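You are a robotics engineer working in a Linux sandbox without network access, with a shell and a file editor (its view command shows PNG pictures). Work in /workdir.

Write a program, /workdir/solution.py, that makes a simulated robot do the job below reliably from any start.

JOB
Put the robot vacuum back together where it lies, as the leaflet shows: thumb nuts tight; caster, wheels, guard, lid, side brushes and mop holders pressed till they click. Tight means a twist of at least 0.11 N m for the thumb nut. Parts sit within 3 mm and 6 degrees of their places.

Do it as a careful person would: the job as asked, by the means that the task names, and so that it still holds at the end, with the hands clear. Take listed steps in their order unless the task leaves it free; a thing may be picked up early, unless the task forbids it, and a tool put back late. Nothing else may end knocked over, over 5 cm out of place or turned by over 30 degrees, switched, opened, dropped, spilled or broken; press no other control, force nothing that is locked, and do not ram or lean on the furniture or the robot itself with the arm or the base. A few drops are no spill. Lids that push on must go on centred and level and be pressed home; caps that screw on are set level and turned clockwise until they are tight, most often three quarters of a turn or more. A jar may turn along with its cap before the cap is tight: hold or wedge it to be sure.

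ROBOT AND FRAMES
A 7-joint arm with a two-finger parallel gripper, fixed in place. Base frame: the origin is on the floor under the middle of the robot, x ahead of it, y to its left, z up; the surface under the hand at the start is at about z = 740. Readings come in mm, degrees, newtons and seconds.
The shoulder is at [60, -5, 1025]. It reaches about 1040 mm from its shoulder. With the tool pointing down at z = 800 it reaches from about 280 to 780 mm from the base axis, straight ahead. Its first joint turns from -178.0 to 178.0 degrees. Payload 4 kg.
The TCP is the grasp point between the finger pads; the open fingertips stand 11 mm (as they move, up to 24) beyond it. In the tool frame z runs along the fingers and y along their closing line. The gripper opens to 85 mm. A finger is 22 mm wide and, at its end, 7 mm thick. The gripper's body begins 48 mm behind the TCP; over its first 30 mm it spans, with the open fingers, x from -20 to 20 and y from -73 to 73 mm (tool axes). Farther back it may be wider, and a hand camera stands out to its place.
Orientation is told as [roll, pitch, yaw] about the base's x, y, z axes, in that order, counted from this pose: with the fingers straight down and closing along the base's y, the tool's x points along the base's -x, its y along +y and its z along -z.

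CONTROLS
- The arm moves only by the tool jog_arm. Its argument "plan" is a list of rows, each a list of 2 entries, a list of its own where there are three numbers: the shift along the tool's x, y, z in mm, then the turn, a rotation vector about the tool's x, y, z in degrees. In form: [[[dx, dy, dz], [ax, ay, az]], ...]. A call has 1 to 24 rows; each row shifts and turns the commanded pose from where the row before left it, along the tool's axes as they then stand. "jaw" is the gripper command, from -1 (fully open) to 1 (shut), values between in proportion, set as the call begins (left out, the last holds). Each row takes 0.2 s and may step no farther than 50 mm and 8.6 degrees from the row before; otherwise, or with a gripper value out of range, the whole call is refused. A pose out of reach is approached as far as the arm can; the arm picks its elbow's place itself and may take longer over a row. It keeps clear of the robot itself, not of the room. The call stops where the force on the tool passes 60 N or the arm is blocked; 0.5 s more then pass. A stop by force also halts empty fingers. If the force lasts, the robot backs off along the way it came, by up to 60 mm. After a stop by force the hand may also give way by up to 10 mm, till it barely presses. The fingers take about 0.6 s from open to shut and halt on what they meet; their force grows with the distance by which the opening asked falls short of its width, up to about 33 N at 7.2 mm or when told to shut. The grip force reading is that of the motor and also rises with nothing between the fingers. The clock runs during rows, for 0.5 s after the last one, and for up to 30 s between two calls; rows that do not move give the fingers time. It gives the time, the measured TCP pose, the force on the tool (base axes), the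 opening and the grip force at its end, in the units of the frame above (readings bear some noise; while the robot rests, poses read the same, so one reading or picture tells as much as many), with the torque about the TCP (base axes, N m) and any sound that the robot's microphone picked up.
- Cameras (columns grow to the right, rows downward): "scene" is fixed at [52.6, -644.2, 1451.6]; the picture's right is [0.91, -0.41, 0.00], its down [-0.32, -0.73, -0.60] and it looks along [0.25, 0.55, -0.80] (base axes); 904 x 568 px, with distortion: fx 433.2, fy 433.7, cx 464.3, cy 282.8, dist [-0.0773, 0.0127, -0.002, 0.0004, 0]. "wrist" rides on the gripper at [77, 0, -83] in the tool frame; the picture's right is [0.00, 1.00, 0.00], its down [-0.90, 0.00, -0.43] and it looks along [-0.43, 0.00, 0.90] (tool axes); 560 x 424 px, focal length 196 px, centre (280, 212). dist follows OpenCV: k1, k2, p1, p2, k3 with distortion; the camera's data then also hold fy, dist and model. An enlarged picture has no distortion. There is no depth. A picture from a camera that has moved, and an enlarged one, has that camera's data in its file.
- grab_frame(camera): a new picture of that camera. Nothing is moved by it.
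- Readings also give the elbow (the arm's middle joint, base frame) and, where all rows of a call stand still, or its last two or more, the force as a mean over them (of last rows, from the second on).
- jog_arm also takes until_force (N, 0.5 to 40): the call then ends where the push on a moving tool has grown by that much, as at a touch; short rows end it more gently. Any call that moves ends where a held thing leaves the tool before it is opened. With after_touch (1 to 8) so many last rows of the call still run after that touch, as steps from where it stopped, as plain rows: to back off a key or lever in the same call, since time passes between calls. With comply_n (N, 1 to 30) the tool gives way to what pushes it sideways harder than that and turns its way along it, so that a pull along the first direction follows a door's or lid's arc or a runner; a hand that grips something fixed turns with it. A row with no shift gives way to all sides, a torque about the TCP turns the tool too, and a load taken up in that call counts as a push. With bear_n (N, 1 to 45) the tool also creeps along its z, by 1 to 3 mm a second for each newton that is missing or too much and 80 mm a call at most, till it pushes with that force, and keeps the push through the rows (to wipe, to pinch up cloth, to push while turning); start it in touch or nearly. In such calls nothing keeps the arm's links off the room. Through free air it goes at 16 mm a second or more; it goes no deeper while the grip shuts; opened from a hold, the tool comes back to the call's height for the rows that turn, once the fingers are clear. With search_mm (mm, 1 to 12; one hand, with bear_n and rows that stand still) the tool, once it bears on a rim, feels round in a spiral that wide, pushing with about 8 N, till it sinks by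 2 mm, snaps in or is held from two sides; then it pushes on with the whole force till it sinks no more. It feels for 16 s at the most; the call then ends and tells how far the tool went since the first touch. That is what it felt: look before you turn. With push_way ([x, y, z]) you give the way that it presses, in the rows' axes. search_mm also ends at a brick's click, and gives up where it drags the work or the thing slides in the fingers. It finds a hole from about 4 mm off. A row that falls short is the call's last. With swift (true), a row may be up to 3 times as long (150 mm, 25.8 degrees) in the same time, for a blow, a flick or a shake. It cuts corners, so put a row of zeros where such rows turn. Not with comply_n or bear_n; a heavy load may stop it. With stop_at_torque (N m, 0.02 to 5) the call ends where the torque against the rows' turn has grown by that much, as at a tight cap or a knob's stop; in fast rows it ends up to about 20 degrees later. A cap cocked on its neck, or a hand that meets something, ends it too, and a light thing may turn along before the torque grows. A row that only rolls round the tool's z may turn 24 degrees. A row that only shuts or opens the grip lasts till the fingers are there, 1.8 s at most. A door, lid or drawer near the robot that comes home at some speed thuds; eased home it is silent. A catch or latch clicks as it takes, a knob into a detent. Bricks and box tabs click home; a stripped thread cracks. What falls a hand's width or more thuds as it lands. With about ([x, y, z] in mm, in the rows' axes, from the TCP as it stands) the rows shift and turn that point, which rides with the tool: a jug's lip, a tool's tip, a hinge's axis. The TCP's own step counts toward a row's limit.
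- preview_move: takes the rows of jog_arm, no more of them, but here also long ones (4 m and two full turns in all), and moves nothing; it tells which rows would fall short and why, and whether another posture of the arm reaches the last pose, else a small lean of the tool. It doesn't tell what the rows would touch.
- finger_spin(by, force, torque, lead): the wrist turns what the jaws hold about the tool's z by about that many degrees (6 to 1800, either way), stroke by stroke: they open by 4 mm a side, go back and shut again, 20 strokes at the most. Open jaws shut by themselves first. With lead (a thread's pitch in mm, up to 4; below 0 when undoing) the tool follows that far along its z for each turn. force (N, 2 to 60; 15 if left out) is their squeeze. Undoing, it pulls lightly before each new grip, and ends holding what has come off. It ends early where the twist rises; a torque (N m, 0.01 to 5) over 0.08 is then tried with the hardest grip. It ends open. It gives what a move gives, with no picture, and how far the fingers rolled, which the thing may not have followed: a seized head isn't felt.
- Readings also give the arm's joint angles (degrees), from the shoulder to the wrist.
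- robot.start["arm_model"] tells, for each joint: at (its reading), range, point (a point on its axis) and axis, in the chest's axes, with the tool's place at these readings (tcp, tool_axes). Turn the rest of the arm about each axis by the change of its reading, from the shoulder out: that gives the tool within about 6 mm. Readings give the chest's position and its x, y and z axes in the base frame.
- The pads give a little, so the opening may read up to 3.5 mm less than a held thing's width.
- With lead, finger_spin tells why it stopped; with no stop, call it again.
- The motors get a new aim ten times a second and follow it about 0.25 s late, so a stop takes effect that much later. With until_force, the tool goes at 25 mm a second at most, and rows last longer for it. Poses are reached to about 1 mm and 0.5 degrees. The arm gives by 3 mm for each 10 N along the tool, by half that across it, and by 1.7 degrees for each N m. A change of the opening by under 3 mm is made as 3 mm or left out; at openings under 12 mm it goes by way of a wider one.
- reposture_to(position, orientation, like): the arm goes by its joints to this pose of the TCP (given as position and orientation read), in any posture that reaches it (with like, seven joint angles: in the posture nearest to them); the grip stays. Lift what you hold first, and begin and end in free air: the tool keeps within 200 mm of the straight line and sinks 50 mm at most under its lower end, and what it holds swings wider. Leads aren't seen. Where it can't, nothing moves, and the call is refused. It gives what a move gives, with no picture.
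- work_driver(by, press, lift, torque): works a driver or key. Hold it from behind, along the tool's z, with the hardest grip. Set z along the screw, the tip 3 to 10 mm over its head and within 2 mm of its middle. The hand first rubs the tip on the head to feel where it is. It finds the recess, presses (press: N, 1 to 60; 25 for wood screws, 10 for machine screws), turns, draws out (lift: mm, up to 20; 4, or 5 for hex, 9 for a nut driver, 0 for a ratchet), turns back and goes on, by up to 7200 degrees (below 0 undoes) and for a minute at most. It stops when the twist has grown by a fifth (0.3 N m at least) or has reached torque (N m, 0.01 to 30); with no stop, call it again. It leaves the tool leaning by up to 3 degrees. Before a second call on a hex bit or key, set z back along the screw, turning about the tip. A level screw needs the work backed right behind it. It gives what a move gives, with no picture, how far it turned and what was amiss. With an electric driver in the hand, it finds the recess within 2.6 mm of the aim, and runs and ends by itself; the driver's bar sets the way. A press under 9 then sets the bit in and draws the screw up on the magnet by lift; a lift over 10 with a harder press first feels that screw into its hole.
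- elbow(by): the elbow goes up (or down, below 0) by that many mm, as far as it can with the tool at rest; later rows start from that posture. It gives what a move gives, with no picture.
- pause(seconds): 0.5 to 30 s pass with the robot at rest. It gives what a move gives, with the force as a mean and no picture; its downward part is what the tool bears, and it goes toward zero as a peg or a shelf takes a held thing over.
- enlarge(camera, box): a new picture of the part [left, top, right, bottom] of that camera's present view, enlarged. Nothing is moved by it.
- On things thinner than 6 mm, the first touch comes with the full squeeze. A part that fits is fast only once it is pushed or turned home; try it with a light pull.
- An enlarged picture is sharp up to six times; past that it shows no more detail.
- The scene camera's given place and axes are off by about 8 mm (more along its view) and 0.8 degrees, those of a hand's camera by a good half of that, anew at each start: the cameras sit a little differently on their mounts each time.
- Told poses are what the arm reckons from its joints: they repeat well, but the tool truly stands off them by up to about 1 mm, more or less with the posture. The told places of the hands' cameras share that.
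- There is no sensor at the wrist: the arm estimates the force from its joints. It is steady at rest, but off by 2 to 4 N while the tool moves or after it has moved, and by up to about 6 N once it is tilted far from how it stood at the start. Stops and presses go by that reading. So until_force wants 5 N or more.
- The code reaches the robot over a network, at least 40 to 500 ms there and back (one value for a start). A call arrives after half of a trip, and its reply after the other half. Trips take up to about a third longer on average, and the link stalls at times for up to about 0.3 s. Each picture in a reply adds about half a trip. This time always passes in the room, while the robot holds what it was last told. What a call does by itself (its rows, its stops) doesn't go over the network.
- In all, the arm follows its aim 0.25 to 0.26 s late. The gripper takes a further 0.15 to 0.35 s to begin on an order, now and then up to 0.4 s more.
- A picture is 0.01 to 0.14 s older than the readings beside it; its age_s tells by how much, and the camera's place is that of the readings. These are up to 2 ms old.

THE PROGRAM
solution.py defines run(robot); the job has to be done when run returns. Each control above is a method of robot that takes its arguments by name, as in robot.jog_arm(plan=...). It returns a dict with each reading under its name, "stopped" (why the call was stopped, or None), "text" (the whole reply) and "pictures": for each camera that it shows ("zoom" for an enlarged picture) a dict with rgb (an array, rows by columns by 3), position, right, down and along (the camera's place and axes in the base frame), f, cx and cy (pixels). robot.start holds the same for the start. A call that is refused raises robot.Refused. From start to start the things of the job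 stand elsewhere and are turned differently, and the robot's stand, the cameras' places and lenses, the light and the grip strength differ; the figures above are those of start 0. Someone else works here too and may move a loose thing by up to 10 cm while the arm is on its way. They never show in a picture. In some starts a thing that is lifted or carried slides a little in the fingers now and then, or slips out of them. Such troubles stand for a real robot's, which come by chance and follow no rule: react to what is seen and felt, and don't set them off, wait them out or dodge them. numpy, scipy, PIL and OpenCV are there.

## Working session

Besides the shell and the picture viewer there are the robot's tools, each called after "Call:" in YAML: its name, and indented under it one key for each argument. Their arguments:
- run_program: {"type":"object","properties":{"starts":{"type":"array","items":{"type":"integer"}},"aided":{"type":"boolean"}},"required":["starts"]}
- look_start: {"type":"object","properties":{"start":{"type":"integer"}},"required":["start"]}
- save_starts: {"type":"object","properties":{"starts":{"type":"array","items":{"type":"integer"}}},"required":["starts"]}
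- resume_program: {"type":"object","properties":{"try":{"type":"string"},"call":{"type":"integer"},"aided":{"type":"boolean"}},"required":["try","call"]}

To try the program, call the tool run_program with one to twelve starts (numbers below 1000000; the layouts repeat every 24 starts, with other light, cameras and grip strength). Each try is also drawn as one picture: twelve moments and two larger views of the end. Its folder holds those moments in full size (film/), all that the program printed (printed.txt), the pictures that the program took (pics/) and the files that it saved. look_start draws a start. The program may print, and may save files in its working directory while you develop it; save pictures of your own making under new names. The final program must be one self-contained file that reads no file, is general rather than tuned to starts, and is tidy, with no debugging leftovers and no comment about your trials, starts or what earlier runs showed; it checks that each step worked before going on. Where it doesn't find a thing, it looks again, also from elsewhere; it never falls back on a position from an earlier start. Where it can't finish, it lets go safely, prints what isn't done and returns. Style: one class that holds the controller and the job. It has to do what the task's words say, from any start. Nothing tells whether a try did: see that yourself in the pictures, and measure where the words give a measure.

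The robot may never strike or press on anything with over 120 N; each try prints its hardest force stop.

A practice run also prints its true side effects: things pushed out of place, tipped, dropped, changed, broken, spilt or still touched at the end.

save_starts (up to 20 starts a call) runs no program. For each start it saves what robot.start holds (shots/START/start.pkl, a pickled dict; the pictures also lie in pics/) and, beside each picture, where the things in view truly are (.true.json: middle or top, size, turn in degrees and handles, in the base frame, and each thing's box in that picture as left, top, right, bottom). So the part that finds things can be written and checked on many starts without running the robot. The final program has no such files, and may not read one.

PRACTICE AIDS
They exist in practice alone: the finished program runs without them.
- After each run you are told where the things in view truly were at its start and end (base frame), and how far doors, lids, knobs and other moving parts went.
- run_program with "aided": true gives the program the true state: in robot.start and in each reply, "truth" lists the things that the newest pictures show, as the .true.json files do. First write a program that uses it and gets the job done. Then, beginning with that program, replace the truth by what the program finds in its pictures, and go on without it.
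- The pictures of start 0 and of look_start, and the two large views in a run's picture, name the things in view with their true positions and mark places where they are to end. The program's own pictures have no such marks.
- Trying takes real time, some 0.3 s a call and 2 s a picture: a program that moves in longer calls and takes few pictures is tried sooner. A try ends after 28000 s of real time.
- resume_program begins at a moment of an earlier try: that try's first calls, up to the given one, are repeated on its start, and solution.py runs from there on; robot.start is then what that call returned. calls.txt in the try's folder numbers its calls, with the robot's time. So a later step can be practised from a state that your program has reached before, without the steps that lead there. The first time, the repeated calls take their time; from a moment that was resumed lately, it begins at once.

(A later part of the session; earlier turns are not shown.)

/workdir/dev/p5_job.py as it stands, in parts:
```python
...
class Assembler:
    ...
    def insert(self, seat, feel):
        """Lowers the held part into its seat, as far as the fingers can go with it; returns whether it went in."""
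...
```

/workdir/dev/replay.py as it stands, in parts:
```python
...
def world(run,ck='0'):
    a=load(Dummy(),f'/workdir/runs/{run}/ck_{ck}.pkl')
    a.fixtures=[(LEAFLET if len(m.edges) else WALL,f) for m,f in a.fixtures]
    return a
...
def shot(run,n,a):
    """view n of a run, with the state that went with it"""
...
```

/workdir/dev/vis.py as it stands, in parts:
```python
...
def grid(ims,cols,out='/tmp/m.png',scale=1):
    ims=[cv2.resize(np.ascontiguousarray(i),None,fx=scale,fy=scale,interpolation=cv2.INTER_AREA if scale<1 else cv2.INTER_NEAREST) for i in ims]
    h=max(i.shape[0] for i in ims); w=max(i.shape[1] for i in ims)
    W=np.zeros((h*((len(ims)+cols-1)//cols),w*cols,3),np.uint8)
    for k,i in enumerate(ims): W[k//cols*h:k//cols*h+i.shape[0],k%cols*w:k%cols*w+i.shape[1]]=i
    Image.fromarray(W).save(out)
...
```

```bash
cd /workdir; sed -n 431,860p dev/p5_job.py
```

```text
                   for cost, grasp in picks for goal in seat_poses(sort, self.vacuum, place)]
        for cost, grasp, goal in sorted(options, key=lambda option: option[0]):
            if cost < np.inf and self.fits(shifted(goal, (sort.entry - sort.level) * UP) @ grasp.local, grasp, things, 1.0):
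                return Record(grasp=grasp, goal=goal, final=True)
        return None

    def next_move(self, part, frame, place, stops, rules):
        """The best grasp of a part that lies at frame, and where to take it so that it gets home with that many stops.

        With three stops nothing is planned ahead: the part is just set down as nearly upright as can be.
        """
        if stops == 0:
            return self.last_move(part, frame, place, rules)
        sort, things, spots, able = part.kind, self.things(part), self.free_spots(part), {}
        ways = [(cost + way.effort - (60 * way.rest[2, 2] if stops == 3 else 0), grasp, way)
                for cost, grasp in self.picks(frame, rules.grasps) for way in grasp.ways
                if way.fall <= rules.fall and (stops > 1 or way.rest[2, 2] > 0.99)
                and (not grasp.skew or way.hang[2] @ frame[2, :3] > 0.99)]
        options = []
        for cost, grasp, way in sorted(ways, key=lambda way: way[0]):
            tool = resting(sort.model, way.hang, np.zeros(3)) @ grasp.local
            drop = max(0.5 - lowest_tip(tool, grasp), rules.margin + 3.01 - hand_gap([], 0, [tool], grasp.opening), 0)
            if drop > rules.drop:
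                continue
            if id(grasp) not in able:
                able[id(grasp)] = self.can_take(part, frame, grasp, rules)
            for (rank, spot), yaw in product(enumerate(spots), range(0, 360, 20)) if able[id(grasp)] else ():
                goal = resting(sort.model, turn(UP, yaw) @ way.hang, spot + drop * UP)
                options.append((cost + 2 * drop + rank + strain(self.arm, goal @ grasp.local), grasp, goal,
                                resting(sort.model, turn(UP, yaw) @ way.rest, spot)))
            if len(options) > 1000:
                break
        dead_ends = []
        for cost, grasp, goal, rest in sorted(options, key=lambda option: option[0]):
            if cost == np.inf or len(dead_ends) > 24:
                break
            if (not any(np.allclose(rest, other, atol=0.1) for other in dead_ends)
                    and self.fits(goal @ grasp.local, grasp, things, rules.margin + 3)
                    and clearance(things, np.vstack([apply(lie, sort.model.hull) for lie in (goal, rest)])).min() > 12):
                if stops == 3 or self.next_move(part, rest, place, stops - 1, rules):
                    return Record(grasp=grasp, goal=goal, rest=rest, final=False)
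                dead_ends.append(rest)
        return None

    def plan(self, part, place, thorough=True):
        """The next move of a part toward its place, or None.

        The usual grips come before spare ones, and a grasp that has failed is used only when there is no other.
        """
        name = part.kind.name
        for shunned, spare in product([self.mishaps, []][not self.mishaps:], (False, True)[:1 + thorough]):
            if (name, spare) not in self.grasps:
                self.grasps[name, spare] = grasps_of(part.kind) + (spare_grasps(part.kind) if spare else [])
            for margin, stops in product((4.0, 1.0), range(3 + spare)):
                rules = Record(grasps=self.grasps[name, spare], shunned=shunned, margin=margin, fall=90 if spare else 2, drop=9 * spare)
                move = self.next_move(part, part.frame, place, stops, rules)
                if move:
                    return move
        return None

    def plan_shove(self, part):
        """The first and last tool pose of a level push with the shut fingers that leaves a part most room, or None."""
        things, model = self.things(part), part.kind.model
        points, centre = apply(part.frame, model.hull), apply(part.frame, model.centre)
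        room, options = clearance(things, points).min(), []
        for yaw, length in product(range(0, 360, 15), (30, 70)):
            way = turn(UP, yaw)[:, 0]
            rooms = [clearance(things, points + share * length * way).min() for share in (0.25, 0.5, 0.75, 1)]
            if min(rooms) < min(room, 0) - 2 or inside(self.outline, points + length * way).min() < 20:
                continue
            behind = centre + (((points - centre) @ way).min() - 16) * way
            for side, lean, sink in product(range(0, 360, 30), (0, 20, 40), (0.8, 0)):
                axes = pointing(side, lean)
                tips = behind - sink * max(centre[2] - points[:, 2].min() - 6, 0) * UP
                first = pose(tips - fingertip(0) * axes[:, 2], axes)
                last = shifted(first, (length + 10) * way)
                cost = strain(self.arm, first) + strain(self.arm, last) - min(rooms[-1], 40) - 8 * sink
                options.append((cost + 30 * any(alike(first, other) for other in self.mishaps), first, last))
        for cost, first, last in sorted(options, key=lambda option: option[0]):
            entry = [first, backed(first, 22), backed(first, 45)]
            if (cost < np.inf and first[2, 3] + fingertip(0) * first[2, 2] - 11 * abs(first[2, 0]) > self.table + 1.5
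                    and hand_gap([(model, part.frame)], self.table, entry, 0) > 1
                    and hand_gap(things, self.table, entry + straight(first, last, 15), 0) > 1):
                return first, last
        return None

    # ------------------------------------------------------------ handling

    def locate(self, sort, place):
        """A loose part of this kind, just seen; searches where one has gone astray or none is known."""
        site, self.astray, searches = self.astray, None, [0, 70, -70]
        part = site is not None and self.search(sort, site)
        if part:
            return part
        for _ in range(12):
            parts = sorted((part for part in self.loose if part.kind is sort), key=lambda part: -part.trust)
            part = next((part for part in parts if part is parts[-1] or self.plan(part, place, False)), None)
            if part is None:
                if not searches:
                    break
                self.survey(searches.pop(0), sort)
                continue
            middle = apply(part.frame, sort.model.middle)
            self.notice(self.look_at(middle, 280, 340))
            self.forget(part)
            view = self.picture(middle, 2 * sort.model.radius + 70)
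            coarse = sketch(view, middle, 1.2, self.things())
            part = recognise(view, coarse, sort.colour, np.r_[middle[:2], self.table], self.things())
            if part:
                self.loose.append(part)
                trace("note", "located", part.kind.name, part.frame[:3, 3], part.frame[2, 2], part.trust)  #DEV
                trace("view", self, view)  #DEV
            part = part or self.search_table(sort, [middle])
            if part and part.kind is sort:
                return part
        part = site is None and self.search(sort, self.vacuum[:3, 3])
        if not part:
            raise RuntimeError("it is not to be seen")
        return part

    def approach(self, part, grasp):
        """Brings the open hand close to a part, and returns the tool pose that takes it as seen from there."""
        sort, planned = part.kind, taking(grasp, part.frame)
        self.travel(overhead(planned), OPEN)
        view = self.picture(apply(part.frame, sort.model.middle), 2 * sort.model.radius + 60)
        part.frame, support = fit_lying(view, sort, part.frame, self.things(part))
        trace("view", self, view)  #DEV
        tool = taking(grasp, part.frame)
        trace("note", "approach", difference(tool, planned), support)  #DEV
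        if support < 0.45 or norm(difference(tool, planned)) > 10:
            raise RuntimeError("it no longer lies where it was seen")
        return tool

    def take(self, part, grasp):
        """Closes the fingers on a part and lifts it; returns False where it is fast in the vacuum."""
        self.astray = part.frame[:3, 3]
        self.mishaps.append(taking(grasp, part.frame))
        tool = self.approach(part, grasp)
        self.glide([backed(tool, 40), backed(tool, 32), backed(tool, 28), backed(tool, 26)], grasp.opening)
        if self.touch(tool, 10, 4) or (inverse(self.tool) @ tool)[2, 3] > 2:
            raise RuntimeError("the fingers met something")
        self.set_fingers(max(grasp.width - SQUEEZE, 0))
        force, miss = self.state["finger_force"], (inverse(self.tool) @ tool)[:3, 3]
        trace("note", "gripped", part.kind.name, grasp.width, self.opening, force, miss)  #DEV
        if force < 0.7 or not (-SQUEEZE - 2 if part.kind.soft else -4.5) < self.opening - grasp.width < 3.5:
            self.set_fingers(grasp.opening)
            raise RuntimeError("the fingers did not close on it")
        self.held = Record(kind=part.kind, model=as_held(part.kind, grasp, self.opening), width=self.opening, force=force,
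                           local=shifted(inverse(grasp.local), miss * (1, 0, 1)))
        self.forget(part)
        if norm(part.frame[:2, 3] - self.vacuum[:2, 3]) < 170 and self.touch(shifted(self.aim, 12 * UP), 12):
            return False
        self.astray, self.clicked, self.pressed = None, False, False
        self.mishaps.pop()
        self.glide([shifted(self.aim, height * UP) for height in (5, 15, 45)])
        self.look_at_hold()
        return True

    def look_at_hold(self):
        """Measures how the part sits in the fingers."""
        held = self.held
        view = self.picture(apply(self.tool @ held.local, held.model.middle), 2 * held.model.radius + 30)
        frame, support = fit_held(view, held)
        local = inverse(view.tool) @ frame
        trace("note", "hold", difference(local, held.local), support)  #DEV
        held.local = local
        trace("view", self, view)  #DEV

    def look_at_seat(self, seat):
        """Measures the vacuum from this very posture; returns the seat, moved along with a fitted part that holds it."""
        view = self.picture(apply(self.vacuum, np.r_[seat[:2, 3], 0]), 240)
        held = [(self.held.model, view.tool @ self.held.local)]
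        frame, support = fit([view], VACUUM, self.vacuum, (1.5, 1.5, 0.5, 0.02, 0.02, 0.5), self.fitted() + held)
        trace("note", "vacuum", difference(frame, self.vacuum), support)  #DEV
        if support < 0.5:
            raise RuntimeError("the vacuum is not where it was")
        self.vacuum = flat(*frame[:3, 3], heading(frame[:3, 0]))
        trace("view", self, view)  #DEV
        for host in self.seated:
            if host.kind.name == "dust cassette" and norm(host.seat[:2, 3] - seat[:2, 3]) < 3:
                known = self.vacuum @ host.seat
                frame, support = fit([view], host.kind.model, known, (0.4, 0.4, 0.1, 0.05, 0.05, 0.4), held, (1.2, 0.7, 0.5))
                trace("note", "host", difference(frame, known), support)  #DEV
                return nudged(self.vacuum @ seat, difference(frame, known) * (1, 1, 0, 0, 0, 1))
        return self.vacuum @ seat

    def let_go(self):
        """Opens the fingers a little and draws them back."""
        width, self.held = self.held.width, None
        self.set_fingers(min(width + 10, OPEN))
        self.back_off()

    def back_off(self):
        self.send([backed(self.aim, 8), backed(self.aim, 30), *[shifted(backed(self.aim, 35), 15 * UP)] * 2])
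        self.aim = self.tool

    def set_down(self, goal, rest):
        """Stands the held part on the table at goal, from where it comes to rest."""
        sort = self.held.kind
        self.travel(self.raised(shifted(goal, 45 * UP) @ inverse(self.held.local), 130, 1e3))
        self.look_at_hold()
        tool = goal @ inverse(self.held.local)
        if not self.touch(shifted(tool, 45 * UP), 10, 5) and not self.touch(shifted(tool, 12 * UP), 10, 5):
            self.touch(shifted(tool, -5 * UP), 6)
        trace("note", "set down", self.tool[2, 3] - tool[2, 3])  #DEV
        if self.tool[2, 3] > tool[2, 3] + 8:
            self.mishaps.append(goal)
            raise RuntimeError("something is in the way on the table")
        self.let_go()
        self.loose.append(Record(kind=sort, frame=rest, trust=3.0))
        usual = goal[2, 2] > 0.99 or 90 in sort.rolls and abs(goal[2, 1]) > 0.99
        if not usual or not np.allclose(goal, rest, atol=0.1):
            self.astray = rest[:3, 3]

    def shove(self, part):
        """Pushes a part that cannot be gripped toward freer ground."""
        path = self.plan_shove(part)
        if path is None:
            raise RuntimeError("the hand cannot get at it")
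        self.astray = part.frame[:3, 3]
        self.mishaps.append(path[0])
        self.travel(overhead(path[0]), 0)
        self.glide([backed(path[0], 45)])
        if not self.touch(path[0], 8, 4):
            self.touch(path[1], 10, 3)
            self.glide([nudged(self.aim, 0.06 * difference(*path))])
        self.back_off()

    def held_level(self):
        return (inverse(self.vacuum) @ self.tool @ self.held.local)[2, 3]

    def align(self, seat):
        """Brings the held part just over its seat; returns the tool pose that would have it seated."""
        sort, tool = self.held.kind, self.vacuum @ seat @ inverse(self.held.local)
        rise = sort.entry - sort.level
        if norm(difference(shifted(tool, rise * UP), self.aim)) > 30:
            self.travel(shifted(tool, (rise + 30) * UP))
        for height in (10, 3):
            self.look_at_hold()
            tool = self.look_at_seat(seat) @ inverse(self.held.local)
            if lean_of(tool) > 28 or posture(self.arm, tool) is None:
                raise RuntimeError("it has turned too far in the fingers")
            self.settle(shifted(tool, (rise + height) * UP))
        return tool

    def insert(self, seat, feel):
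        """Lowers the held part into its seat, as far as the fingers can go with it; returns whether it went in."""
        sort, tool = self.held.kind, self.align(seat)
        tips = apply(inverse(self.held.local), [(x, 0, fingertip(self.opening)) for x in (-11, 11)])
        lowest = max(sort.level - 12, min(sort.entry, 0) + 1 - tips[:, 2].min())
        deep = max(sort.entry - (2.3 if sort.fastening == THREAD else 4), sort.level + 1.8, lowest + 1)

        def went_in():
            trace("note", "lowered", self.held_level(), deep, lowest, self.clicked)  #DEV
            return self.clicked or self.held_level() < deep

        self.touch(shifted(tool, (lowest - sort.level) * UP), 8)
        if not went_in() and sort.fastening == CLICK:
            self.touch(shifted(self.aim, -16 * UP), 20)
        elif self.held_level() < deep:
            return True
        if not went_in() and feel and sort.entry >= 0:
            self.send([self.aim] * 3, bear_n=6 if sort.soft else 12, search_mm=3)
            self.aim = self.tool
            trace("note", "searched", self.held_level(), self.state.get("the tool went since the first touch"), (self.state["stopped"] or "")[18:60])  #DEV
            self.touch(shifted(self.aim, -10 * UP if self.held_level() > lowest + 1 else -UP), 8)
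        if went_in() or self.touch(shifted(self.aim, (sort.entry + 14 - self.held_level()) * UP), 12, 3):
            return True
        self.aim = self.tool
        return False

    def tighten(self, part):
        """Runs the nut between the fingers down its stud; returns whether it came tight."""
        self.held, stud = None, (self.vacuum @ part.seat)[:3, 3]
        for degrees in (360, *[720] * 6):
            self.take_in(self.robot.finger_spin(by=degrees, force=20, torque=TWIST, lead=PITCH))
            self.aim, reason = self.tool, self.state["stopped"] or ""
            trace("note", "spun", self.tool[:3, 3] - stud - fingertip(22) * UP, lean_of(self.tool), self.state.get("fingers rolled"), reason)  #DEV
            if reason:
                break
            self.settle(pose(stud + (fingertip(22) + 4) * UP, pointing(heading(self.tool[:3, 0]))))
        self.back_off()
        return "twist" in reason

    def push_home(self, part, side):
        """Presses on a part with the fingertips; returns whether it then stands as high as it should."""
        sort = part.kind
        tool = pose(apply(self.vacuum @ part.seat, (0, 0, sort.top + fingertip(sort.straddle))), pointing(side))
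        above = shifted(tool, (sort.entry - sort.level + 14) * UP)
        if norm(difference(above, self.aim)[3:]) > 30 or norm(difference(above, self.aim)[:2]) > 45:
            self.travel(shifted(above, 10 * UP))
        self.glide([above] * 4, sort.straddle)
        self.touch(shifted(tool, -32 * UP), 36 if sort.fastening == CLICK else 6 if sort.soft else 12, 2.5)
        proud = self.tool[2, 3] - tool[2, 3]
        trace("note", "pushed", proud, self.clicked)  #DEV
        self.send([above, above])
        self.aim = self.tool
        allowed = 2.5 if sort.fastening == CLICK else 1.4
        return -allowed - sort.give < proud < allowed

    def press(self, part, side):
        """Pushes a part home, and counts it as fitted once it is at its height and, where it should, has clicked."""
        self.pressed, self.astray = True, (self.vacuum @ part.seat)[:3, 3]
        if not any(self.push_home(part, side) and (self.clicked or not part.kind.fastening) for _ in range(3)):
            raise RuntimeError("it does not go home")
        self.seated.append(part)
        self.astray = None

    def fasten(self, part):
        """Lets go of the part in its seat, or runs it down its thread, and makes sure that it is home."""
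        side = heading(self.tool[:3, 0])
        if part.kind.fastening == THREAD:
            self.clicked = self.tighten(part)
        else:
            self.let_go()
        self.press(part, side)

    def seat_under(self, part, place):
        """A loose part as a fitted one, if it already lies in its seat; else None."""
        sort = part.kind
        for goal in seat_poses(sort, self.vacuum, place):
            miss = difference(part.frame, goal)
            if norm(miss[:2]) < 3 and miss[2] < sort.entry - sort.level and norm(miss[3:]) < 10:
                return Record(kind=sort, seat=inverse(self.vacuum) @ goal)
        return None

    def advance(self, sort, place):
        """Finds a part of this kind and brings it one move nearer to its place; returns whether it is then fitted."""
        part = self.locate(sort, place)
        fitted = self.seat_under(part, place)
        if fitted and not self.pressed and sort.fastening != THREAD:
            self.forget(part)
            self.press(fitted, heading(part.frame[:3, 0] * np.sign(part.frame[:2, 0] @ part.frame[:2, 3])))
            return True
        move = self.plan(part, place)
        trace("note", "move", sort.name, *(("final", move.final, "tilt", move.grasp.tilt, "skew", move.grasp.skew) if move else ("SHOVE",)))  #DEV
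        if move is None:
            self.shove(part)
            return False
        if not self.take(part, move.grasp):
            if not fitted:
                self.let_go()
                raise RuntimeError("it is stuck")
            self.clicked = True
        elif move.final:
            fitted = Record(kind=sort, seat=inverse(self.vacuum) @ move.goal)
            if not any(self.insert(fitted.seat, feel) for feel in (False, True, True)):
                raise RuntimeError("it does not go into its seat")
        else:
            self.set_down(move.goal, move.rest)
            return False
        self.fasten(fitted)
        return True

    def put_aside(self):
        """Stands the held part on a free spot of the table, the same way up as it hangs."""
        held = self.held
        axes = (self.tool @ held.local)[:3, :3]
        up = np.round(axes[2] / np.abs(axes[2]).max() * 0.51)
        lying = Rotation.align_vectors([UP], [up])[0].as_matrix()
        part, things = Record(kind=held.kind, frame=self.tool @ held.local), self.things()
        goals = [resting(held.kind.model, turn(UP, yaw) @ lying, spot)
                 for spot in self.free_spots(part) for yaw in range(0, 360, 20)]
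        for goal in sorted(goals, key=lambda goal: strain(self.arm, goal @ inverse(held.local))):
            if (hand_gap(things, self.table, [goal @ inverse(held.local)], self.opening + 10) > 2
                    and clearance(things, apply(goal, held.kind.model.hull)).min() > 12):
                return self.set_down(goal, goal)
        raise RuntimeError("there is no room to set it down")

    def fit_part(self, sort, place):
        """One step of the leaflet, begun afresh whenever something goes wrong."""
        troubles, self.mishaps, self.clicked, self.pressed = [], [], False, False
        self.watch_deck()
        for _ in range(30):
            try:
                if self.held:
                    self.put_aside()
                if self.advance(sort, place):
                    return
            except (RuntimeError, self.robot.Refused) as trouble:
                trace("note", "TROUBLE", sort.name, trouble)  #DEV
                troubles.append(str(trouble))
                self.back_off()
                if troubles.count(troubles[-1]) > (0 if "to be seen" in troubles[-1] else 9 if "slip" in troubles[-1] else 3):
                    break
        raise RuntimeError(troubles[-1] if troubles else "it cannot be brought into a grip for its seat")

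    def withdraw(self):
        """Sets down what is still held, and takes the open hand up out of the way."""
        try:
            if self.held:
                self.put_aside()
        except (RuntimeError, self.robot.Refused) as trouble:
            print(f"While setting a part aside: {trouble}.")
        try:
            if self.held:
                self.touch(shifted(self.aim, (self.table - self.aim[2, 3]) * UP), 6, 5)
                self.let_go()
            self.travel(self.lookout(around_shoulder(self.arm, self.aim)[0], 0), OPEN)
        except (RuntimeError, self.robot.Refused) as trouble:
            print(f"While taking the hand away: {trouble}.")

    def work(self):
        """Does the leaflet's steps in their order; none is begun before the one ahead of it is done."""
        steps, doing = [(sort, place) for sort in KINDS for place in sort.seats], "looking round"
        try:
            self.calibrate()
            self.map_room()
            self.survey()
            while steps:
                doing = f"fitting the {steps[0][0].name}"
                self.fit_part(*steps[0])
                steps.pop(0)
            print("The vacuum is assembled.")
        except (RuntimeError, self.robot.Refused) as trouble:
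            print(f"Stopped while {doing}: {trouble}. Not fitted: {', '.join(sort.name for sort, _ in steps)}.")
        self.withdraw()


def run(robot):
    Assembler(robot).work()
```

```bash
cd /workdir; cat dev/runner.py dev/tracer.py dev/step.sh dev/sum.sh dev/replay.py dev/anyhow.py dev/ed.py dev/mont.py dev/devsol.sh
```

```text
import sys,time,pickle,json,os,collections,traceback
from p5_job import *
import tracer
class Proxy:
    def __init__(s,r,n=0): s._r=r; s.n=n; s.start=r.start; s.Refused=r.Refused
    def __getattr__(s,k):
        f=getattr(s._r,k)
        def g(**kw):
            out=f(**kw); s.n+=1; return out
        return g
class Dropper(Proxy):
    """opens the jaws once, somewhere in a carry"""
    owner=None; armed=None
    def jog_arm(s,plan,**kw):
        a=s.owner; call=lambda p,**k: Proxy.__getattr__(s,'jog_arm')(plan=p,**k)
        if 'jaw' in kw: s.jaw=kw['jaw']
        if a.held and s.armed is not None and not kw and len(plan)>=3:
            T=a.tool; near=[]
            for r in plan:
                T=T@pose(r[0],turn(r[1],1.0)); near.append(norm(T[:2,3]-a.vacuum[:2,3]))
            ok=[i for i in range(1,len(plan)) if near[i]<s.armed]
            if ok:
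                k=max(1,ok[s.rng.integers(len(ok))]-2); s.armed=None; tracer.log('## PROVOKED',a.held.kind.name)
                call(plan[:k]); z=[[[0,0,0],[0,0,0]]]
                call(plan[k:]+z*2,jaw=float(np.clip(1-2*(a.held.width+14)/85,-1,1))); return call(z*4,jaw=s.jaw)
        return call(plan,**kw)
GR={}
BY={k.name:k for k in KINDS}
def save(a,tag):
    d={k:v for k,v in a.__dict__.items() if k not in('robot','grasps','spares')}
    d['deck_views']=[]
    pickle.dump((a.robot.n,d),open(f'ck_{tag}.pkl','wb')); tracer.log('#### checkpoint',tag,'call',a.robot.n)
def load(robot,path):
    n,d=pickle.load(open(path,'rb')); a=Assembler.__new__(Assembler); a.__dict__.update(d); a.robot=Proxy(robot,n)
    a.__dict__.setdefault('bias',np.zeros(3)); a.__dict__.setdefault('mishaps',[])
    a.spares={}; a.__dict__.setdefault('astray',None); a.__dict__.setdefault('deck_views',[])
    a.grasps=GR
    for p in a.loose+a.seated:
        p.kind=BY[p.kind.name]
        if hasattr(p,'seat'): p.seat[2,3]=p.kind.level
    return a
STEPS=[(k,p) for k in KINDS for p in k.seats]
def go(*a,**k):
    try: go2(*a,**k)
    except Exception: print(traceback.format_exc()[-700:])
def go2(robot,ck=None,first=0,last=20,drops=0,radius=(170,170,260,600)):
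    if ck: a=load(robot,ck)
    else:
        a=Assembler(Proxy(robot)); a.calibrate(); a.map_room(); a.survey()
        c=collections.Counter(p.kind.name for p in a.loose)
        tracer.log('## wrong counts',{k.name:c[k.name] for k in KINDS if c[k.name]!=len(k.seats)})
    if drops:
        a.robot=Dropper(robot,a.robot.n); a.robot.owner=a; a.robot.rng=rng=np.random.default_rng(int(abs(a.vacuum[0,3])*1000)+first)
    for i in range(first,last):
        save(a,i); k,p=STEPS[i]
        if drops: a.robot.armed=rng.choice(radius) if rng.random()<drops else None
        try: a.fit_part(k,p)
        except RuntimeError as e:
            print(i,k.name,e); tracer.log('## FAILED',e)
            break
    save(a,last)
    if not a.held: trace('view',a,a.look_at(a.vacuum[:3,3],330,380))
import numpy as np, pickle, cv2
from p4_plan import *
from PIL import Image
np.set_printoptions(suppress=True,precision=2,linewidth=200)
LOG=open('log.txt','a'); N=[0]; CALLS=[0]
def fmt(a):
    if isinstance(a,(float,np.floating)): return '%.2f'%a
    if isinstance(a,np.ndarray): return '['+' '.join('%.2f'%x for x in a.ravel())+']'
    return str(a)
def log(*a): print(*map(fmt,a),file=LOG,flush=True)
def overlay(view,things,others=()):
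    im=np.ascontiguousarray(view.rgb).copy()
    for m,f in things:
        if not len(m.edges): continue
        p,_,rim=visible_edges(view,m,f,[*view.hand,*[t for t in things if t[1] is not f]])
        for q,r in zip(project(view,p)-.5,rim): cv2.circle(im,(int(round(q[0]*16)),int(round(q[1]*16))),10,(255,0,255) if r else (0,255,0),-1,cv2.LINE_AA,4)
    return im
def trace(what,*a):
    if what=='note': log('##',*a)
    elif what=='reply':
        s=a[0]; r=s.state
        log('   t%.0f'%r['time'],np.array(r['position']),'lean %.0f'%lean_of(s.tool),'F',np.array(r['ft_force']),'w',r['grip_width'],r['finger_force'],'j3 %.0f j7 %.0f'%(r['joint angles'][2],r['joint angles'][6]),
            'err %.1f'%norm(difference(s.tool,s.aim)),(r['stopped'] or '').replace('the force on the tool changed by as much as was asked','TOUCH').split(';')[0][:120],{k:v for k,v in r.items() if not k.startswith('stopped in') and k not in ('stopped','text','time','position','orientation','ft_force','moment','grip_width','finger_force','joint angles','elbow','chest position','chest axes','pictures','truth','mean force',"joints allow a turn about the tool's z of")} or '')
    elif what=='anyhow':
        s,views,sketches,sort,point=a; CALLS[0]+=1
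        pickle.dump(dict(views=[{k:v for k,v in w.__dict__.items() if k not in('smooth',)} for w in views],sketches=sketches,name=sort.name,point=point,things=s.things(),table=s.table),open('any%03d.pkl'%CALLS[0],'wb')); log('## any',CALLS[0])
    elif what=='classes':
        s,view=a[:2]; N[0]+=1; im=view.rgb.copy(); im[view.classes==WOOD]//=4; Image.fromarray(im).save('v%03d.jpg'%N[0],quality=90); log('   view',N[0])
    elif what=='view':
        s,view=a[:2]; N[0]+=1; things=s.things()
        if s.held: things.append((s.held.model,view.tool@s.held.local))
        im=overlay(view,things); Image.fromarray(im).save('v%03d.jpg'%N[0],quality=90); log('   view',N[0])
        pickle.dump(dict(told=view.told,f=view.f,centre=view.centre,opening=s.opening,vacuum=s.vacuum,held=s.held and (s.held.kind.name,s.held.local),loose=[(p.kind.name,p.frame) for p in s.loose],seated=[(p.kind.name,p.seat) for p in s.seated]),open('v%03d.pkl'%N[0],'wb'))
#!/bin/bash
# notes of one step: step.sh RUN N [all]
if [ -z "$3" ]; then awk "/checkpoint $2 /{p=1;print;next} /checkpoint/{p=0} p" $1/log.txt | grep '##\|   view' | grep -v 'vacuum \[' | sed 's/^## //; s/^   view /v/' | tr '\n' '|' | cut -c1-${W:-3000}; echo
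else awk "/checkpoint $2 /{p=1;print;next} /checkpoint/{p=0} p" $1/log.txt | cut -c1-${W:-170}; fi
#!/bin/bash
# troubles of runs
for r in "$@"; do echo "=== $r $(tail -1 $r/calls.txt | cut -c1-14)"; awk '/checkpoint/{step=$3; shown=0} /TROUBLE|FAILED|BAD|wrong counts \{.[a-z]|PROVOKED|## found/{sub(/^## /,""); if(!shown){printf "\n [%s] ",step; shown=1}; if(/^found/){sub(/found [a-z]* [a-z]*/,"found")}; sub(/TROUBLE [a-z]* [a-z]* /,"!"); sub(/it slipped out of the fingers/,"slip"); printf "%s; ",$0} /heard/&&!/snap|thud/{match($0,/heard[^,}]*/); printf "%s; ",substr($0,RSTART,RLENGTH)}' $r/log.txt; echo; done
import sys,os,time; sys.path.insert(0,'/workdir/dev'); os.makedirs('/tmp/rp',exist_ok=True); os.chdir('/tmp/rp')
from vis import *
from runner import *
import p3_sight,p5_job
class Dummy: start={}; Refused=KeyError
def world(run,ck='0'):
    a=load(Dummy(),f'/workdir/runs/{run}/ck_{ck}.pkl')
    a.fixtures=[(LEAFLET if len(m.edges) else WALL,f) for m,f in a.fixtures]
    return a
def view_of(a,p,opening=85):
    v=make_view(p,a.lens,a.balance,a.bias); v.tool=v.told@inverse(a.mount); v.hand=[(hand_shape(opening),v.tool)]; return v
def tiles(run,a):
    return [pic(f) for f in sorted(glob.glob(f'/workdir/runs/{run}/pics/*_zoom.png')) if int(os.path.basename(f)[:3])<=a.robot.n+1][13:]
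_IDX={}
def shot(run,n,a):
    """view n of a run, with the state that went with it"""
    d=pickle.load(open(f'/workdir/runs/{run}/v%03d.pkl'%n,'rb'))
    if run not in _IDX:
        fs=sorted(glob.glob(f'/workdir/runs/{run}/pics/*_zoom.json'),key=lambda f:int(os.path.basename(f).split('_')[0])); js=[json.load(open(f)) for f in fs]; js=[j.get('camera_data',j) for j in js]
        _IDX[run]=fs,np.array([[*j['position'],j['f'],j['cx'],j['cy']] for j in js])
    fs,K=_IDX[run]; k=np.abs(K-np.r_[d['told'][:3,3]+a.bias,d['f'],d['centre']]).sum(1).argmin()
    v=view_of(a,pic(fs[k][:-4]+'png'),d['opening'])
    v.index=k; v.files=fs
    a.vacuum=d['vacuum']; a.loose=[Record(kind=BY[n],frame=f,trust=1.5) for n,f in d['loose']]; a.seated=[Record(kind=BY[n],seat=f) for n,f in d['seated']]
    a.held=d['held'] and Record(kind=BY[d['held'][0]],local=d['held'][1])
    return v
from replay import *
import re
def cases(run):
    L=open(f'/workdir/runs/{run}/log.txt').read().split('\n'); L=[l for l in L if l.startswith('##') or l.startswith('   view')]
    for i,l in enumerate(L):
        if l.startswith('## found') and L[i-1].startswith('## on table'):
            yield int(L[i+1].split()[1]), np.array(re.search(r'\[(.*)\]',L[i-1]).group(1).split(),float)
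def case(run,n,point,a=None,verbose=True):
    a=a or world(run); v=shot(run,n,a); part=a.loose.pop(); sort=part.kind
    views=[view_of(a,pic(f[:-4]+'png')) for f in v.files[v.index-3:v.index]]
    sk=[a.table_sketch(w,max(sort.model.radius/20,1.0)) for w in views[::2]]
    out=[]; p3_sight.DEBUG=lambda s,f,*r: out.append((f,r))
    got=recognise_anyhow(views,sk,sort,point,a.things(),a.table)
    print(run,n,sort.name,'was',part.frame[2,:3].round(1),'now',got and (got.frame[2,:3].round(1),round(got.merit,2)))
    if verbose:
        for f,r in sorted(out,key=lambda o:-o[1][-1])[:5]: print('     ',f[2,:3].round(1),np.round(r,2))
    return views,got
if __name__=='__main__':
    run=sys.argv[1]; want=[int(x) for x in sys.argv[2:]]; ims=[]
    for n,p in cases(run):
        if not want or n in want:
            views,got=case(run,n,p,verbose=bool(want)); ims.append(overlay(views[1],[(got.kind.model,got.frame)] if got else []))
    grid(ims,4,scale=0.7)
def sub(f,a,b):
    s=open(f).read(); assert s.count(a)==1,(f,s.count(a),a); open(f,'w').write(s.replace(a,b))
def between(f,a,b,new):
    s=open(f).read(); i=s.index(a); j=s.index(b,i+1) if b else len(s); open(f,'w').write(s[:i]+new+s[j:])
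import sys,glob
from PIL import Image,ImageDraw
def mont(files,cols,out,scale=1.0,rot=0,label=True):
    ims=[Image.open(f).convert('RGB').rotate(rot,expand=True) for f in files]
    w,h=int(ims[0].width*scale),int(ims[0].height*scale)
    W=Image.new('RGB',(w*cols,h*((len(ims)+cols-1)//cols)))
    for i,(im,f) in enumerate(zip(ims,files)):
        k=min(w/im.width,h/im.height); im=im.resize((int(im.width*k),int(im.height*k)),Image.LANCZOS)
        if label: ImageDraw.Draw(im).text((3,3),f.split('/')[-1][:-4],fill=(255,255,0))
        W.paste(im,((i%cols)*w,(i//cols)*h))
    W.save(out)
if __name__=='__main__':
    mont(sys.argv[4:],int(sys.argv[1]),'/tmp/m.png',float(sys.argv[2]),int(sys.argv[3]))
#!/bin/bash
printf "import sys; sys.path.insert(0,'/workdir/dev')\nfrom runner import *\ndef run(robot): ${1:-go(robot,None,0,20)}\n" > /workdir/solution.py; cat /workdir/solution.py
```

```bash
cd /workdir; ls runs/020_start7 | head -20; ls runs/020_start7 | wc -l; W=220 dev/step.sh runs/020_start7 5 all | tail -60
```

```text
any001.pkl
any002.pkl
any003.pkl
any004.pkl
any005.pkl
any006.pkl
any007.pkl
calls.txt
ck_0.pkl
ck_1.pkl
ck_2.pkl
ck_20.pkl
ck_3.pkl
ck_4.pkl
ck_5.pkl
film
film.png
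log.txt
pics
printed.txt
243
   view 112
## approach [0.28 -0.34 0.00 -0.00 0.00 -0.00] 0.86
   t1314 [640.90 58.30 792.50] lean 1 F [-1.00 0.50 0.40] w 34.40 0.00 j3 11 j7 15 err 0.3  
   t1316 [640.60 58.60 766.10] lean 1 F [-0.70 0.90 1.60] w 34.40 0.10 j3 10 j7 15 err 0.9  
   t1318 [640.80 58.50 766.50] lean 1 F [-0.60 0.80 1.80] w 22.80 28.60 j3 10 j7 15 err 0.6  
## gripped thumb nut 22.50 22.80 28.60 [0.30 0.43 -0.13]
   t1320 [641.00 58.00 812.30] lean 1 F [-0.10 -1.40 -0.30] w 22.80 29.30 j3 11 j7 15 err 0.7  
## hold [-0.01 0.31 -0.26 0.00 -0.00 -0.00] 0.71
   view 113
   t1322 [568.20 164.10 875.20] lean 0 F [-0.20 -1.20 1.00] w 22.80 28.90 j3 12 j7 5 err 1.0  
   t1324 [569.00 165.10 875.30] lean 0 F [-0.70 -1.20 0.30] w 22.80 28.80 j3 12 j7 5 err 0.7  
## hold [0.00 0.18 -0.08 0.01 -0.01 0.00] 0.84
   view 114
## vacuum [-0.64 -0.14 0.19 0.00 0.00 -0.01] 0.99
   view 115
   t1326 [568.00 164.40 855.40] lean 0 F [-1.00 0.20 1.10] w 22.80 28.30 j3 11 j7 5 err 0.5  
## hold [0.02 0.23 0.18 0.01 -0.01 0.00] 0.84
   view 116
## vacuum [0.01 -0.24 -0.10 0.00 0.00 0.02] 0.98
   view 117
   t1328 [568.50 164.40 849.00] lean 0 F [-0.60 0.20 0.90] w 22.80 28.80 j3 11 j7 5 err 0.5  
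   t1332 [568.50 164.60 836.60] lean 0 F [-0.80 0.50 1.70] w 22.80 28.50 j3 11 j7 6 err 5.5 stopped in row 12: TOUCH 
## lowered 4.76 11.70 -0.73 False
   t1354 [568.00 164.50 836.10] lean 1 F [-0.30 -1.20 0.20] w 34.40 0.00 j3 47 j7 -152 err 179.8  {'fingers rolled': 360.0, 'strokes': 3}
## spun [-0.62 0.49 2.45] 0.51 360.00 
   t1356 [568.10 165.00 837.10] lean 0 F [-1.20 -0.20 0.70] w 34.40 0.00 j3 47 j7 -152 err 1.3  
   t1357 [569.00 164.00 837.80] lean 0 F [-0.40 0.20 0.20] w 34.80 0.10 j3 47 j7 -152 err 0.5  
   t1415 [568.00 165.10 837.30] lean 0 F [-0.70 0.80 0.30] w 34.40 0.00 j3 44 j7 -154 err 1.5  {'fingers rolled': 720.0, 'strokes': 5}
## spun [-0.62 1.09 3.65] 0.22 720.00 
   t1416 [568.30 163.50 837.20] lean 0 F [-1.20 1.50 0.00] w 34.40 0.10 j3 44 j7 -154 err 0.8  
   t1474 [567.30 164.20 838.00] lean 0 F [-0.40 1.10 -0.70] w 34.40 0.00 j3 43 j7 -155 err 1.5  {'fingers rolled': 720.0, 'strokes': 5}
## spun [-1.32 0.19 4.35] 0.41 720.00 
   t1475 [568.10 163.50 836.80] lean 0 F [-1.20 1.50 -0.30] w 34.40 0.10 j3 43 j7 -155 err 1.2  
   t1476 [568.70 164.20 838.10] lean 0 F [-0.10 1.10 -0.40] w 34.40 0.10 j3 43 j7 -155 err 0.6  
   t1534 [567.90 164.60 838.30] lean 1 F [-1.00 1.10 0.60] w 34.40 0.10 j3 43 j7 -156 err 1.2  {'fingers rolled': 720.0, 'strokes': 5}
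## spun [-0.72 0.59 4.65] 0.81 720.00 
   t1535 [568.00 164.50 837.40] lean 0 F [-0.30 1.70 0.90] w 34.40 0.00 j3 43 j7 -155 err 0.8  
   t1593 [568.30 164.70 837.50] lean 1 F [0.20 -0.10 2.20] w 34.40 0.20 j3 43 j7 -155 err 0.9  {'fingers rolled': 720.0, 'strokes': 5}
## spun [-0.32 0.69 3.85] 0.72 720.00 
   t1594 [568.50 164.10 837.60] lean 0 F [-0.40 0.60 3.10] w 34.40 0.10 j3 42 j7 -155 err 0.4  
   t1652 [567.40 163.90 836.60] lean 1 F [-1.60 -0.50 1.60] w 34.40 0.00 j3 42 j7 -154 err 1.7  {'fingers rolled': 720.0, 'strokes': 5}
## spun [-1.22 -0.11 2.95] 0.81 720.00 
   t1654 [568.40 163.40 837.50] lean 0 F [-1.20 -1.00 1.00] w 34.80 0.10 j3 42 j7 -155 err 0.7  
   t1712 [568.20 164.30 838.30] lean 0 F [-1.30 1.20 1.80] w 34.80 0.10 j3 42 j7 -155 err 1.1  {'fingers rolled': 720.0, 'strokes': 5}
## spun [-0.42 0.29 4.65] 0.42 720.00 
   t1713 [568.90 163.80 837.00] lean 0 F [-0.70 1.50 2.10] w 34.80 0.10 j3 42 j7 -155 err 0.8  
   t1714 [568.70 163.40 887.60] lean 0 F [-0.80 1.60 0.20] w 34.80 0.10 j3 44 j7 -158 err 0.6  
   t1718 [567.90 163.80 885.10] lean 0 F [-1.30 -1.50 1.70] w 34.80 0.00 j3 116 j7 -176 err 37.5  {'out of reach, approached as far as the arm can': 'row 8 (row 8: joint 6, 7 at its end (1 is at the shoulder); short by 1
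## TROUBLE thumb nut the arm was stopped on its way
   t1719 [566.50 161.40 925.10] lean 0 F [-2.50 0.30 0.80] w 34.80 0.00 j3 117 j7 -175 err 10.4  {'out of reach, approached as far as the arm can': 'row 3 (row 3: joint 6, 7 at its end (1 is at the shoulder); short by 10
   t1721 [566.50 161.40 924.80] lean 0 F [-2.50 0.30 0.80] w 85.20 0.10 j3 117 j7 -175 err 119.0  {'out of reach, approached as far as the arm can': 'row 2 (row 2: joint 6, 7 at its end (1 is at the shoulder); short by 9
## TROUBLE thumb nut the arm was stopped on its way
   t1722 [564.80 160.30 943.20] lean 0 F [-2.40 0.30 0.80] w 85.20 0.20 j3 116 j7 -175 err 31.6  {'out of reach, approached as far as the arm can': 'row 2 (row 2: joint 6, 7 at its end (1 is at the shoulder); short by 11
   t1723 [564.30 156.50 943.50] lean 0 F [-2.30 0.70 1.20] w 85.20 0.10 j3 116 j7 -175 err 252.5  {'out of reach, approached as far as the arm can': 'row 2 (row 2: joint 6, 7 at its end (1 is at the shoulder); short by 1
## TROUBLE thumb nut the arm was stopped on its way
   t1724 [563.00 155.00 962.80] lean 1 F [-1.60 0.90 1.20] w 85.20 0.00 j3 116 j7 -175 err 30.7  {'out of reach, approached as far as the arm can': 'row 2 (row 2: joint 6, 7 at its end (1 is at the shoulder); short by 12
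   t1726 [562.70 151.70 962.70] lean 1 F [-1.00 1.60 1.20] w 85.20 0.10 j3 117 j7 -175 err 248.7  {'out of reach, approached as far as the arm can': 'row 2 (row 2: joint 6, 7 at its end (1 is at the shoulder); short by 1
## TROUBLE thumb nut the arm was stopped on its way
   t1727 [560.60 150.20 981.10] lean 1 F [-0.70 1.40 1.20] w 85.20 0.10 j3 116 j7 -175 err 31.7  {'out of reach, approached as far as the arm can': 'row 2 (row 2: joint 6, 7 at its end (1 is at the shoulder); short by 12
## FAILED the arm was stopped on its way
```

```bash
cd /workdir; W=200 dev/step.sh runs/020_start7 5; echo; dev/step.sh runs/020_start7 5 | cut -c1-3000; cat runs/020_start7/printed.txt | head -40; W=200 dev/step.sh runs/020_start7 4 all | grep -A30 lowered | head -50
```

```text
#### checkpoint 5 call 548|deck 0.90|v100|located thumb nut [306.47 751.29 739.92] 1.00 1.58|v101|move thumb nut final False tilt 15 skew 0|v102|approach [0.54 0.11 0.00 -0.00 0.00 -0.00] 0.68|gripped


#### checkpoint 5 call 548|deck 0.90|v100|located thumb nut [306.47 751.29 739.92] 1.00 1.58|v101|move thumb nut final False tilt 15 skew 0|v102|approach [0.54 0.11 0.00 -0.00 0.00 -0.00] 0.68|gripped thumb nut 22.50 22.80 29.20 [-0.58 0.17 0.46]|hold [0.02 0.41 0.43 0.01 -0.00 0.00] 0.84|v103|hold [-0.00 0.22 -0.11 0.01 -0.00 0.00] 0.88|v104|set down -0.50|v105|located thumb nut [620.50 -299.53 739.92] 1.00 1.66|v106|move thumb nut final True tilt 0 skew 0|v107|approach [-0.43 -0.33 0.00 0.00 0.00 -0.00] 0.72|gripped thumb nut 22.50 22.40 34.20 [0.01 0.29 -0.38]|hold [-0.00 0.47 -0.03 0.01 -0.01 0.00] 0.90|v108|PROVOKED thumb nut|TROUBLE thumb nut it slipped out of the fingers|v109|v110|on deck? 150.97 -156.58 -55.08 0.02|on deck? 66.04 -11.07 153.15 16.24|on deck? -172.61 163.70 1099.46 197380.72|on deck? 79.43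 53.33 -10.11 4.76|any 6|on table? [640.93 60.57 754.92]|any 7|found thumb nut [641.04 58.12 740.68] [0.01 -0.01 1.00] 1.32|v111|move thumb nut final True tilt 0 skew 0|v112|approach [0.28 -0.34 0.00 -0.00 0.00 -0.00] 0.86|gripped thumb nut 22.50 22.80 28.60 [0.30 0.43 -0.13]|hold [-0.01 0.31 -0.26 0.00 -0.00 -0.00] 0.71|v113|hold [0.00 0.18 -0.08 0.01 -0.01 0.00] 0.84|v114|v115|hold [0.02 0.23 0.18 0.01 -0.01 0.00] 0.84|v116|v117|lowered 4.76 11.70 -0.73 False|spun [-0.62 0.49 2.45] 0.51 360.00 |spun [-0.62 1.09 3.65] 0.22 720.00 |spun [-1.32 0.19 4.35] 0.41 720.00 |spun [-0.72 0.59 4.65] 0.81 720.00 |spun [-0.32 0.69 3.85] 0.72 720.00 |spun [-1.22 -0.11 2.95] 0.81 720.00 |spun [-0.42 0.29 4.65] 0.42 720.00 |TROUBLE thumb nut the arm was stopped on its way|TROUBLE thumb nut the arm was stopped on its way|TROUBLE thumb nut the arm was stopped on its way|TROUBLE thumb nut the arm was stopped on its way|FAILED the arm was stopped on its way|

5 thumb nut the arm was stopped on its way
ine 44, in go
    try: go2(*a,**k)
         ~~~^^^^^^^^
  File "/workdir/dev/runner.py", line 62, in go2
    if not a.held: trace('view',a,a.look_at(a.vacuum[:3,3],330,380))
                                  ~~~~~~~~~^^^^^^^^^^^^^^^^^^^^^^^^
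  File "/workdir/dev/p5_job.py", line 192, in look_at
    self.travel(self.viewpoint(point, distance, twist, side), OPEN)
    ~~~~~~~~~~~^^^^^^^^^^^^^^^^^^^^^^^^^^^^^^^^^^^^^^^^^^^^^^^^^^^^
  File "/workdir/dev/p5_job.py", line 143, in travel
    self.glide(piece, opening)
    ~~~~~~~~~~^^^^^^^^^^^^^^^^
  File "/workdir/dev/p5_job.py", line 88, in glide
    raise RuntimeError("the arm was stopped on its way")
RuntimeError: the arm was stopped on its way

## lowered 10.30 11.70 -0.67 False
   t1010 [566.60 266.50 840.70] lean 0 F [-0.90 0.10 1.60] w 34.40 0.20 j3 38 j7 -154 err 179.7  {'fingers rolled': 360.0, 'strokes': 3}
## spun [-0.65 0.14 7.13] 0.14 360.00 
   t1011 [567.00 266.70 838.10] lean 0 F [-0.50 -0.60 1.50] w 34.40 0.00 j3 38 j7 -154 err 0.7  
   t1068 [566.80 266.50 835.80] lean 0 F [-1.10 0.70 0.90] w 34.40 0.10 j3 37 j7 -154 err 2.2  {'fingers rolled': 720.0, 'strokes': 5}
## spun [-0.45 0.14 2.23] 0.36 720.00 
   t1070 [566.60 266.70 836.80] lean 0 F [-1.10 0.80 -0.20] w 34.40 0.00 j3 38 j7 -154 err 1.1  
   t1071 [567.40 265.80 837.80] lean 0 F [-1.10 0.10 0.30] w 34.40 0.00 j3 38 j7 -154 err 0.6  
   t1129 [566.50 266.50 836.10] lean 1 F [-0.60 -0.20 1.00] w 34.40 0.00 j3 37 j7 -154 err 1.9  {'fingers rolled': 720.0, 'strokes': 5}
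## spun [-0.75 0.14 2.53] 0.51 720.00 
   t1130 [567.20 266.20 837.40] lean 0 F [-0.30 0.10 0.70] w 34.40 0.10 j3 37 j7 -154 err 0.3  
   t1170 [566.90 267.20 835.40] lean 0 F [-1.80 0.30 2.30] w 33.60 0.10 j3 28 j7 -121 err 38.9 the twist at the wrist rose to the torque asked for {'fingers rolled': 343.0, 'strokes': 4}
## spun [-0.35 0.84 1.83] 0.14 343.00 the twist at the wrist rose to the torque asked for
   t1172 [567.00 267.00 885.60] lean 0 F [0.90 1.20 1.60] w 33.60 0.00 j3 29 j7 -122 err 0.3  
   t1176 [567.50 267.50 882.30] lean 0 F [-2.70 0.20 1.00] w 33.60 0.10 j3 9 j7 -51 err 1.0  
   t1178 [567.50 266.20 879.90] lean 0 F [0.30 -0.80 3.10] w 33.60 0.10 j3 -6 j7 0 err 0.6  
   t1179 [567.00 267.20 880.20] lean 0 F [0.00 -0.50 2.70] w 33.60 0.10 j3 -6 j7 0 err 0.9  
   t1181 [567.00 265.90 870.70] lean 0 F [-1.30 0.50 2.60] w 0.00 28.10 j3 -6 j7 0 err 0.7  
   t1184 [566.80 266.30 845.90] lean 0 F [-0.40 -2.10 2.50] w 0.00 28.70 j3 -6 j7 -0 err 32.0 stopped in row 14: TOUCH 
## pushed 0.03 True
   t1186 [567.40 266.30 870.40] lean 0 F [-0.80 0.30 1.60] w 0.00 28.30 j3 -6 j7 0 err 0.4  
```

```bash
cd /workdir; cat > /tmp/a.py <<'E'
import sys; sys.path.insert(0,'/workdir/dev')
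from replay import *
run='020_start7'; a=world(run)
ims=[]
for n in (106,107,108,111,112,113,114,116):
    v=shot(run,n,a); ims.append(v.rgb)
grid(ims,4,scale=0.8)
E
python /tmp/a.py; cat dev/vis.py; ls runs/020_start7/film
```

```text
import sys,pickle,glob; sys.path.insert(0,'/workdir/dev')
from p3_sight import *
from PIL import Image
PAL=np.array([(150,100,50),(30,30,30),(230,230,230),(255,0,0),(255,255,0),(0,200,0),(0,150,150),(100,200,255),(0,0,255),(160,0,255),(0,0,0),(255,128,128),(90,90,90)],np.uint8)
def grid(ims,cols,out='/tmp/m.png',scale=1):
    ims=[cv2.resize(np.ascontiguousarray(i),None,fx=scale,fy=scale,interpolation=cv2.INTER_AREA if scale<1 else cv2.INTER_NEAREST) for i in ims]
    h=max(i.shape[0] for i in ims); w=max(i.shape[1] for i in ims)
    W=np.zeros((h*((len(ims)+cols-1)//cols),w*cols,3),np.uint8)
    for k,i in enumerate(ims): W[k//cols*h:k//cols*h+i.shape[0],k%cols*w:k%cols*w+i.shape[1]]=i
    Image.fromarray(W).save(out)
def data(s): return pickle.load(open(f'/workdir/runs/009_start{s}/data.pkl','rb'))
def overlay(view,things,scale=1,others=()):
    im=cv2.resize(view.rgb,None,fx=scale,fy=scale,interpolation=cv2.INTER_CUBIC)
    for m,f in things:
        if not len(m.edges): continue
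        p,_,rim=visible_edges(view,m,f,others)
        for q,r in zip(project(view,p)*scale-.5,rim): cv2.circle(im,(int(round(q[0]*16)),int(round(q[1]*16))),12,(255,0,255) if r else (0,255,0),-1,cv2.LINE_AA,4)
    return im
import json,os
def pic(f):
    j=json.load(open(f[:-4]+'.json')); j=j.get('camera_data',j)
    j['rgb']=np.array(Image.open(f).convert('RGB')); return j
def zooms(run): return [pic(f) for f in sorted(glob.glob(f'/workdir/runs/{run}/pics/*_zoom.png'))]
00_0s.png
01_44s.png
02_118s.png
03_171s.png
04_243s.png
05_373s.png
06_520s.png
07_795s.png
08_931s.png
09_1129s.png
10_1415s.png
11_1728s.png
```

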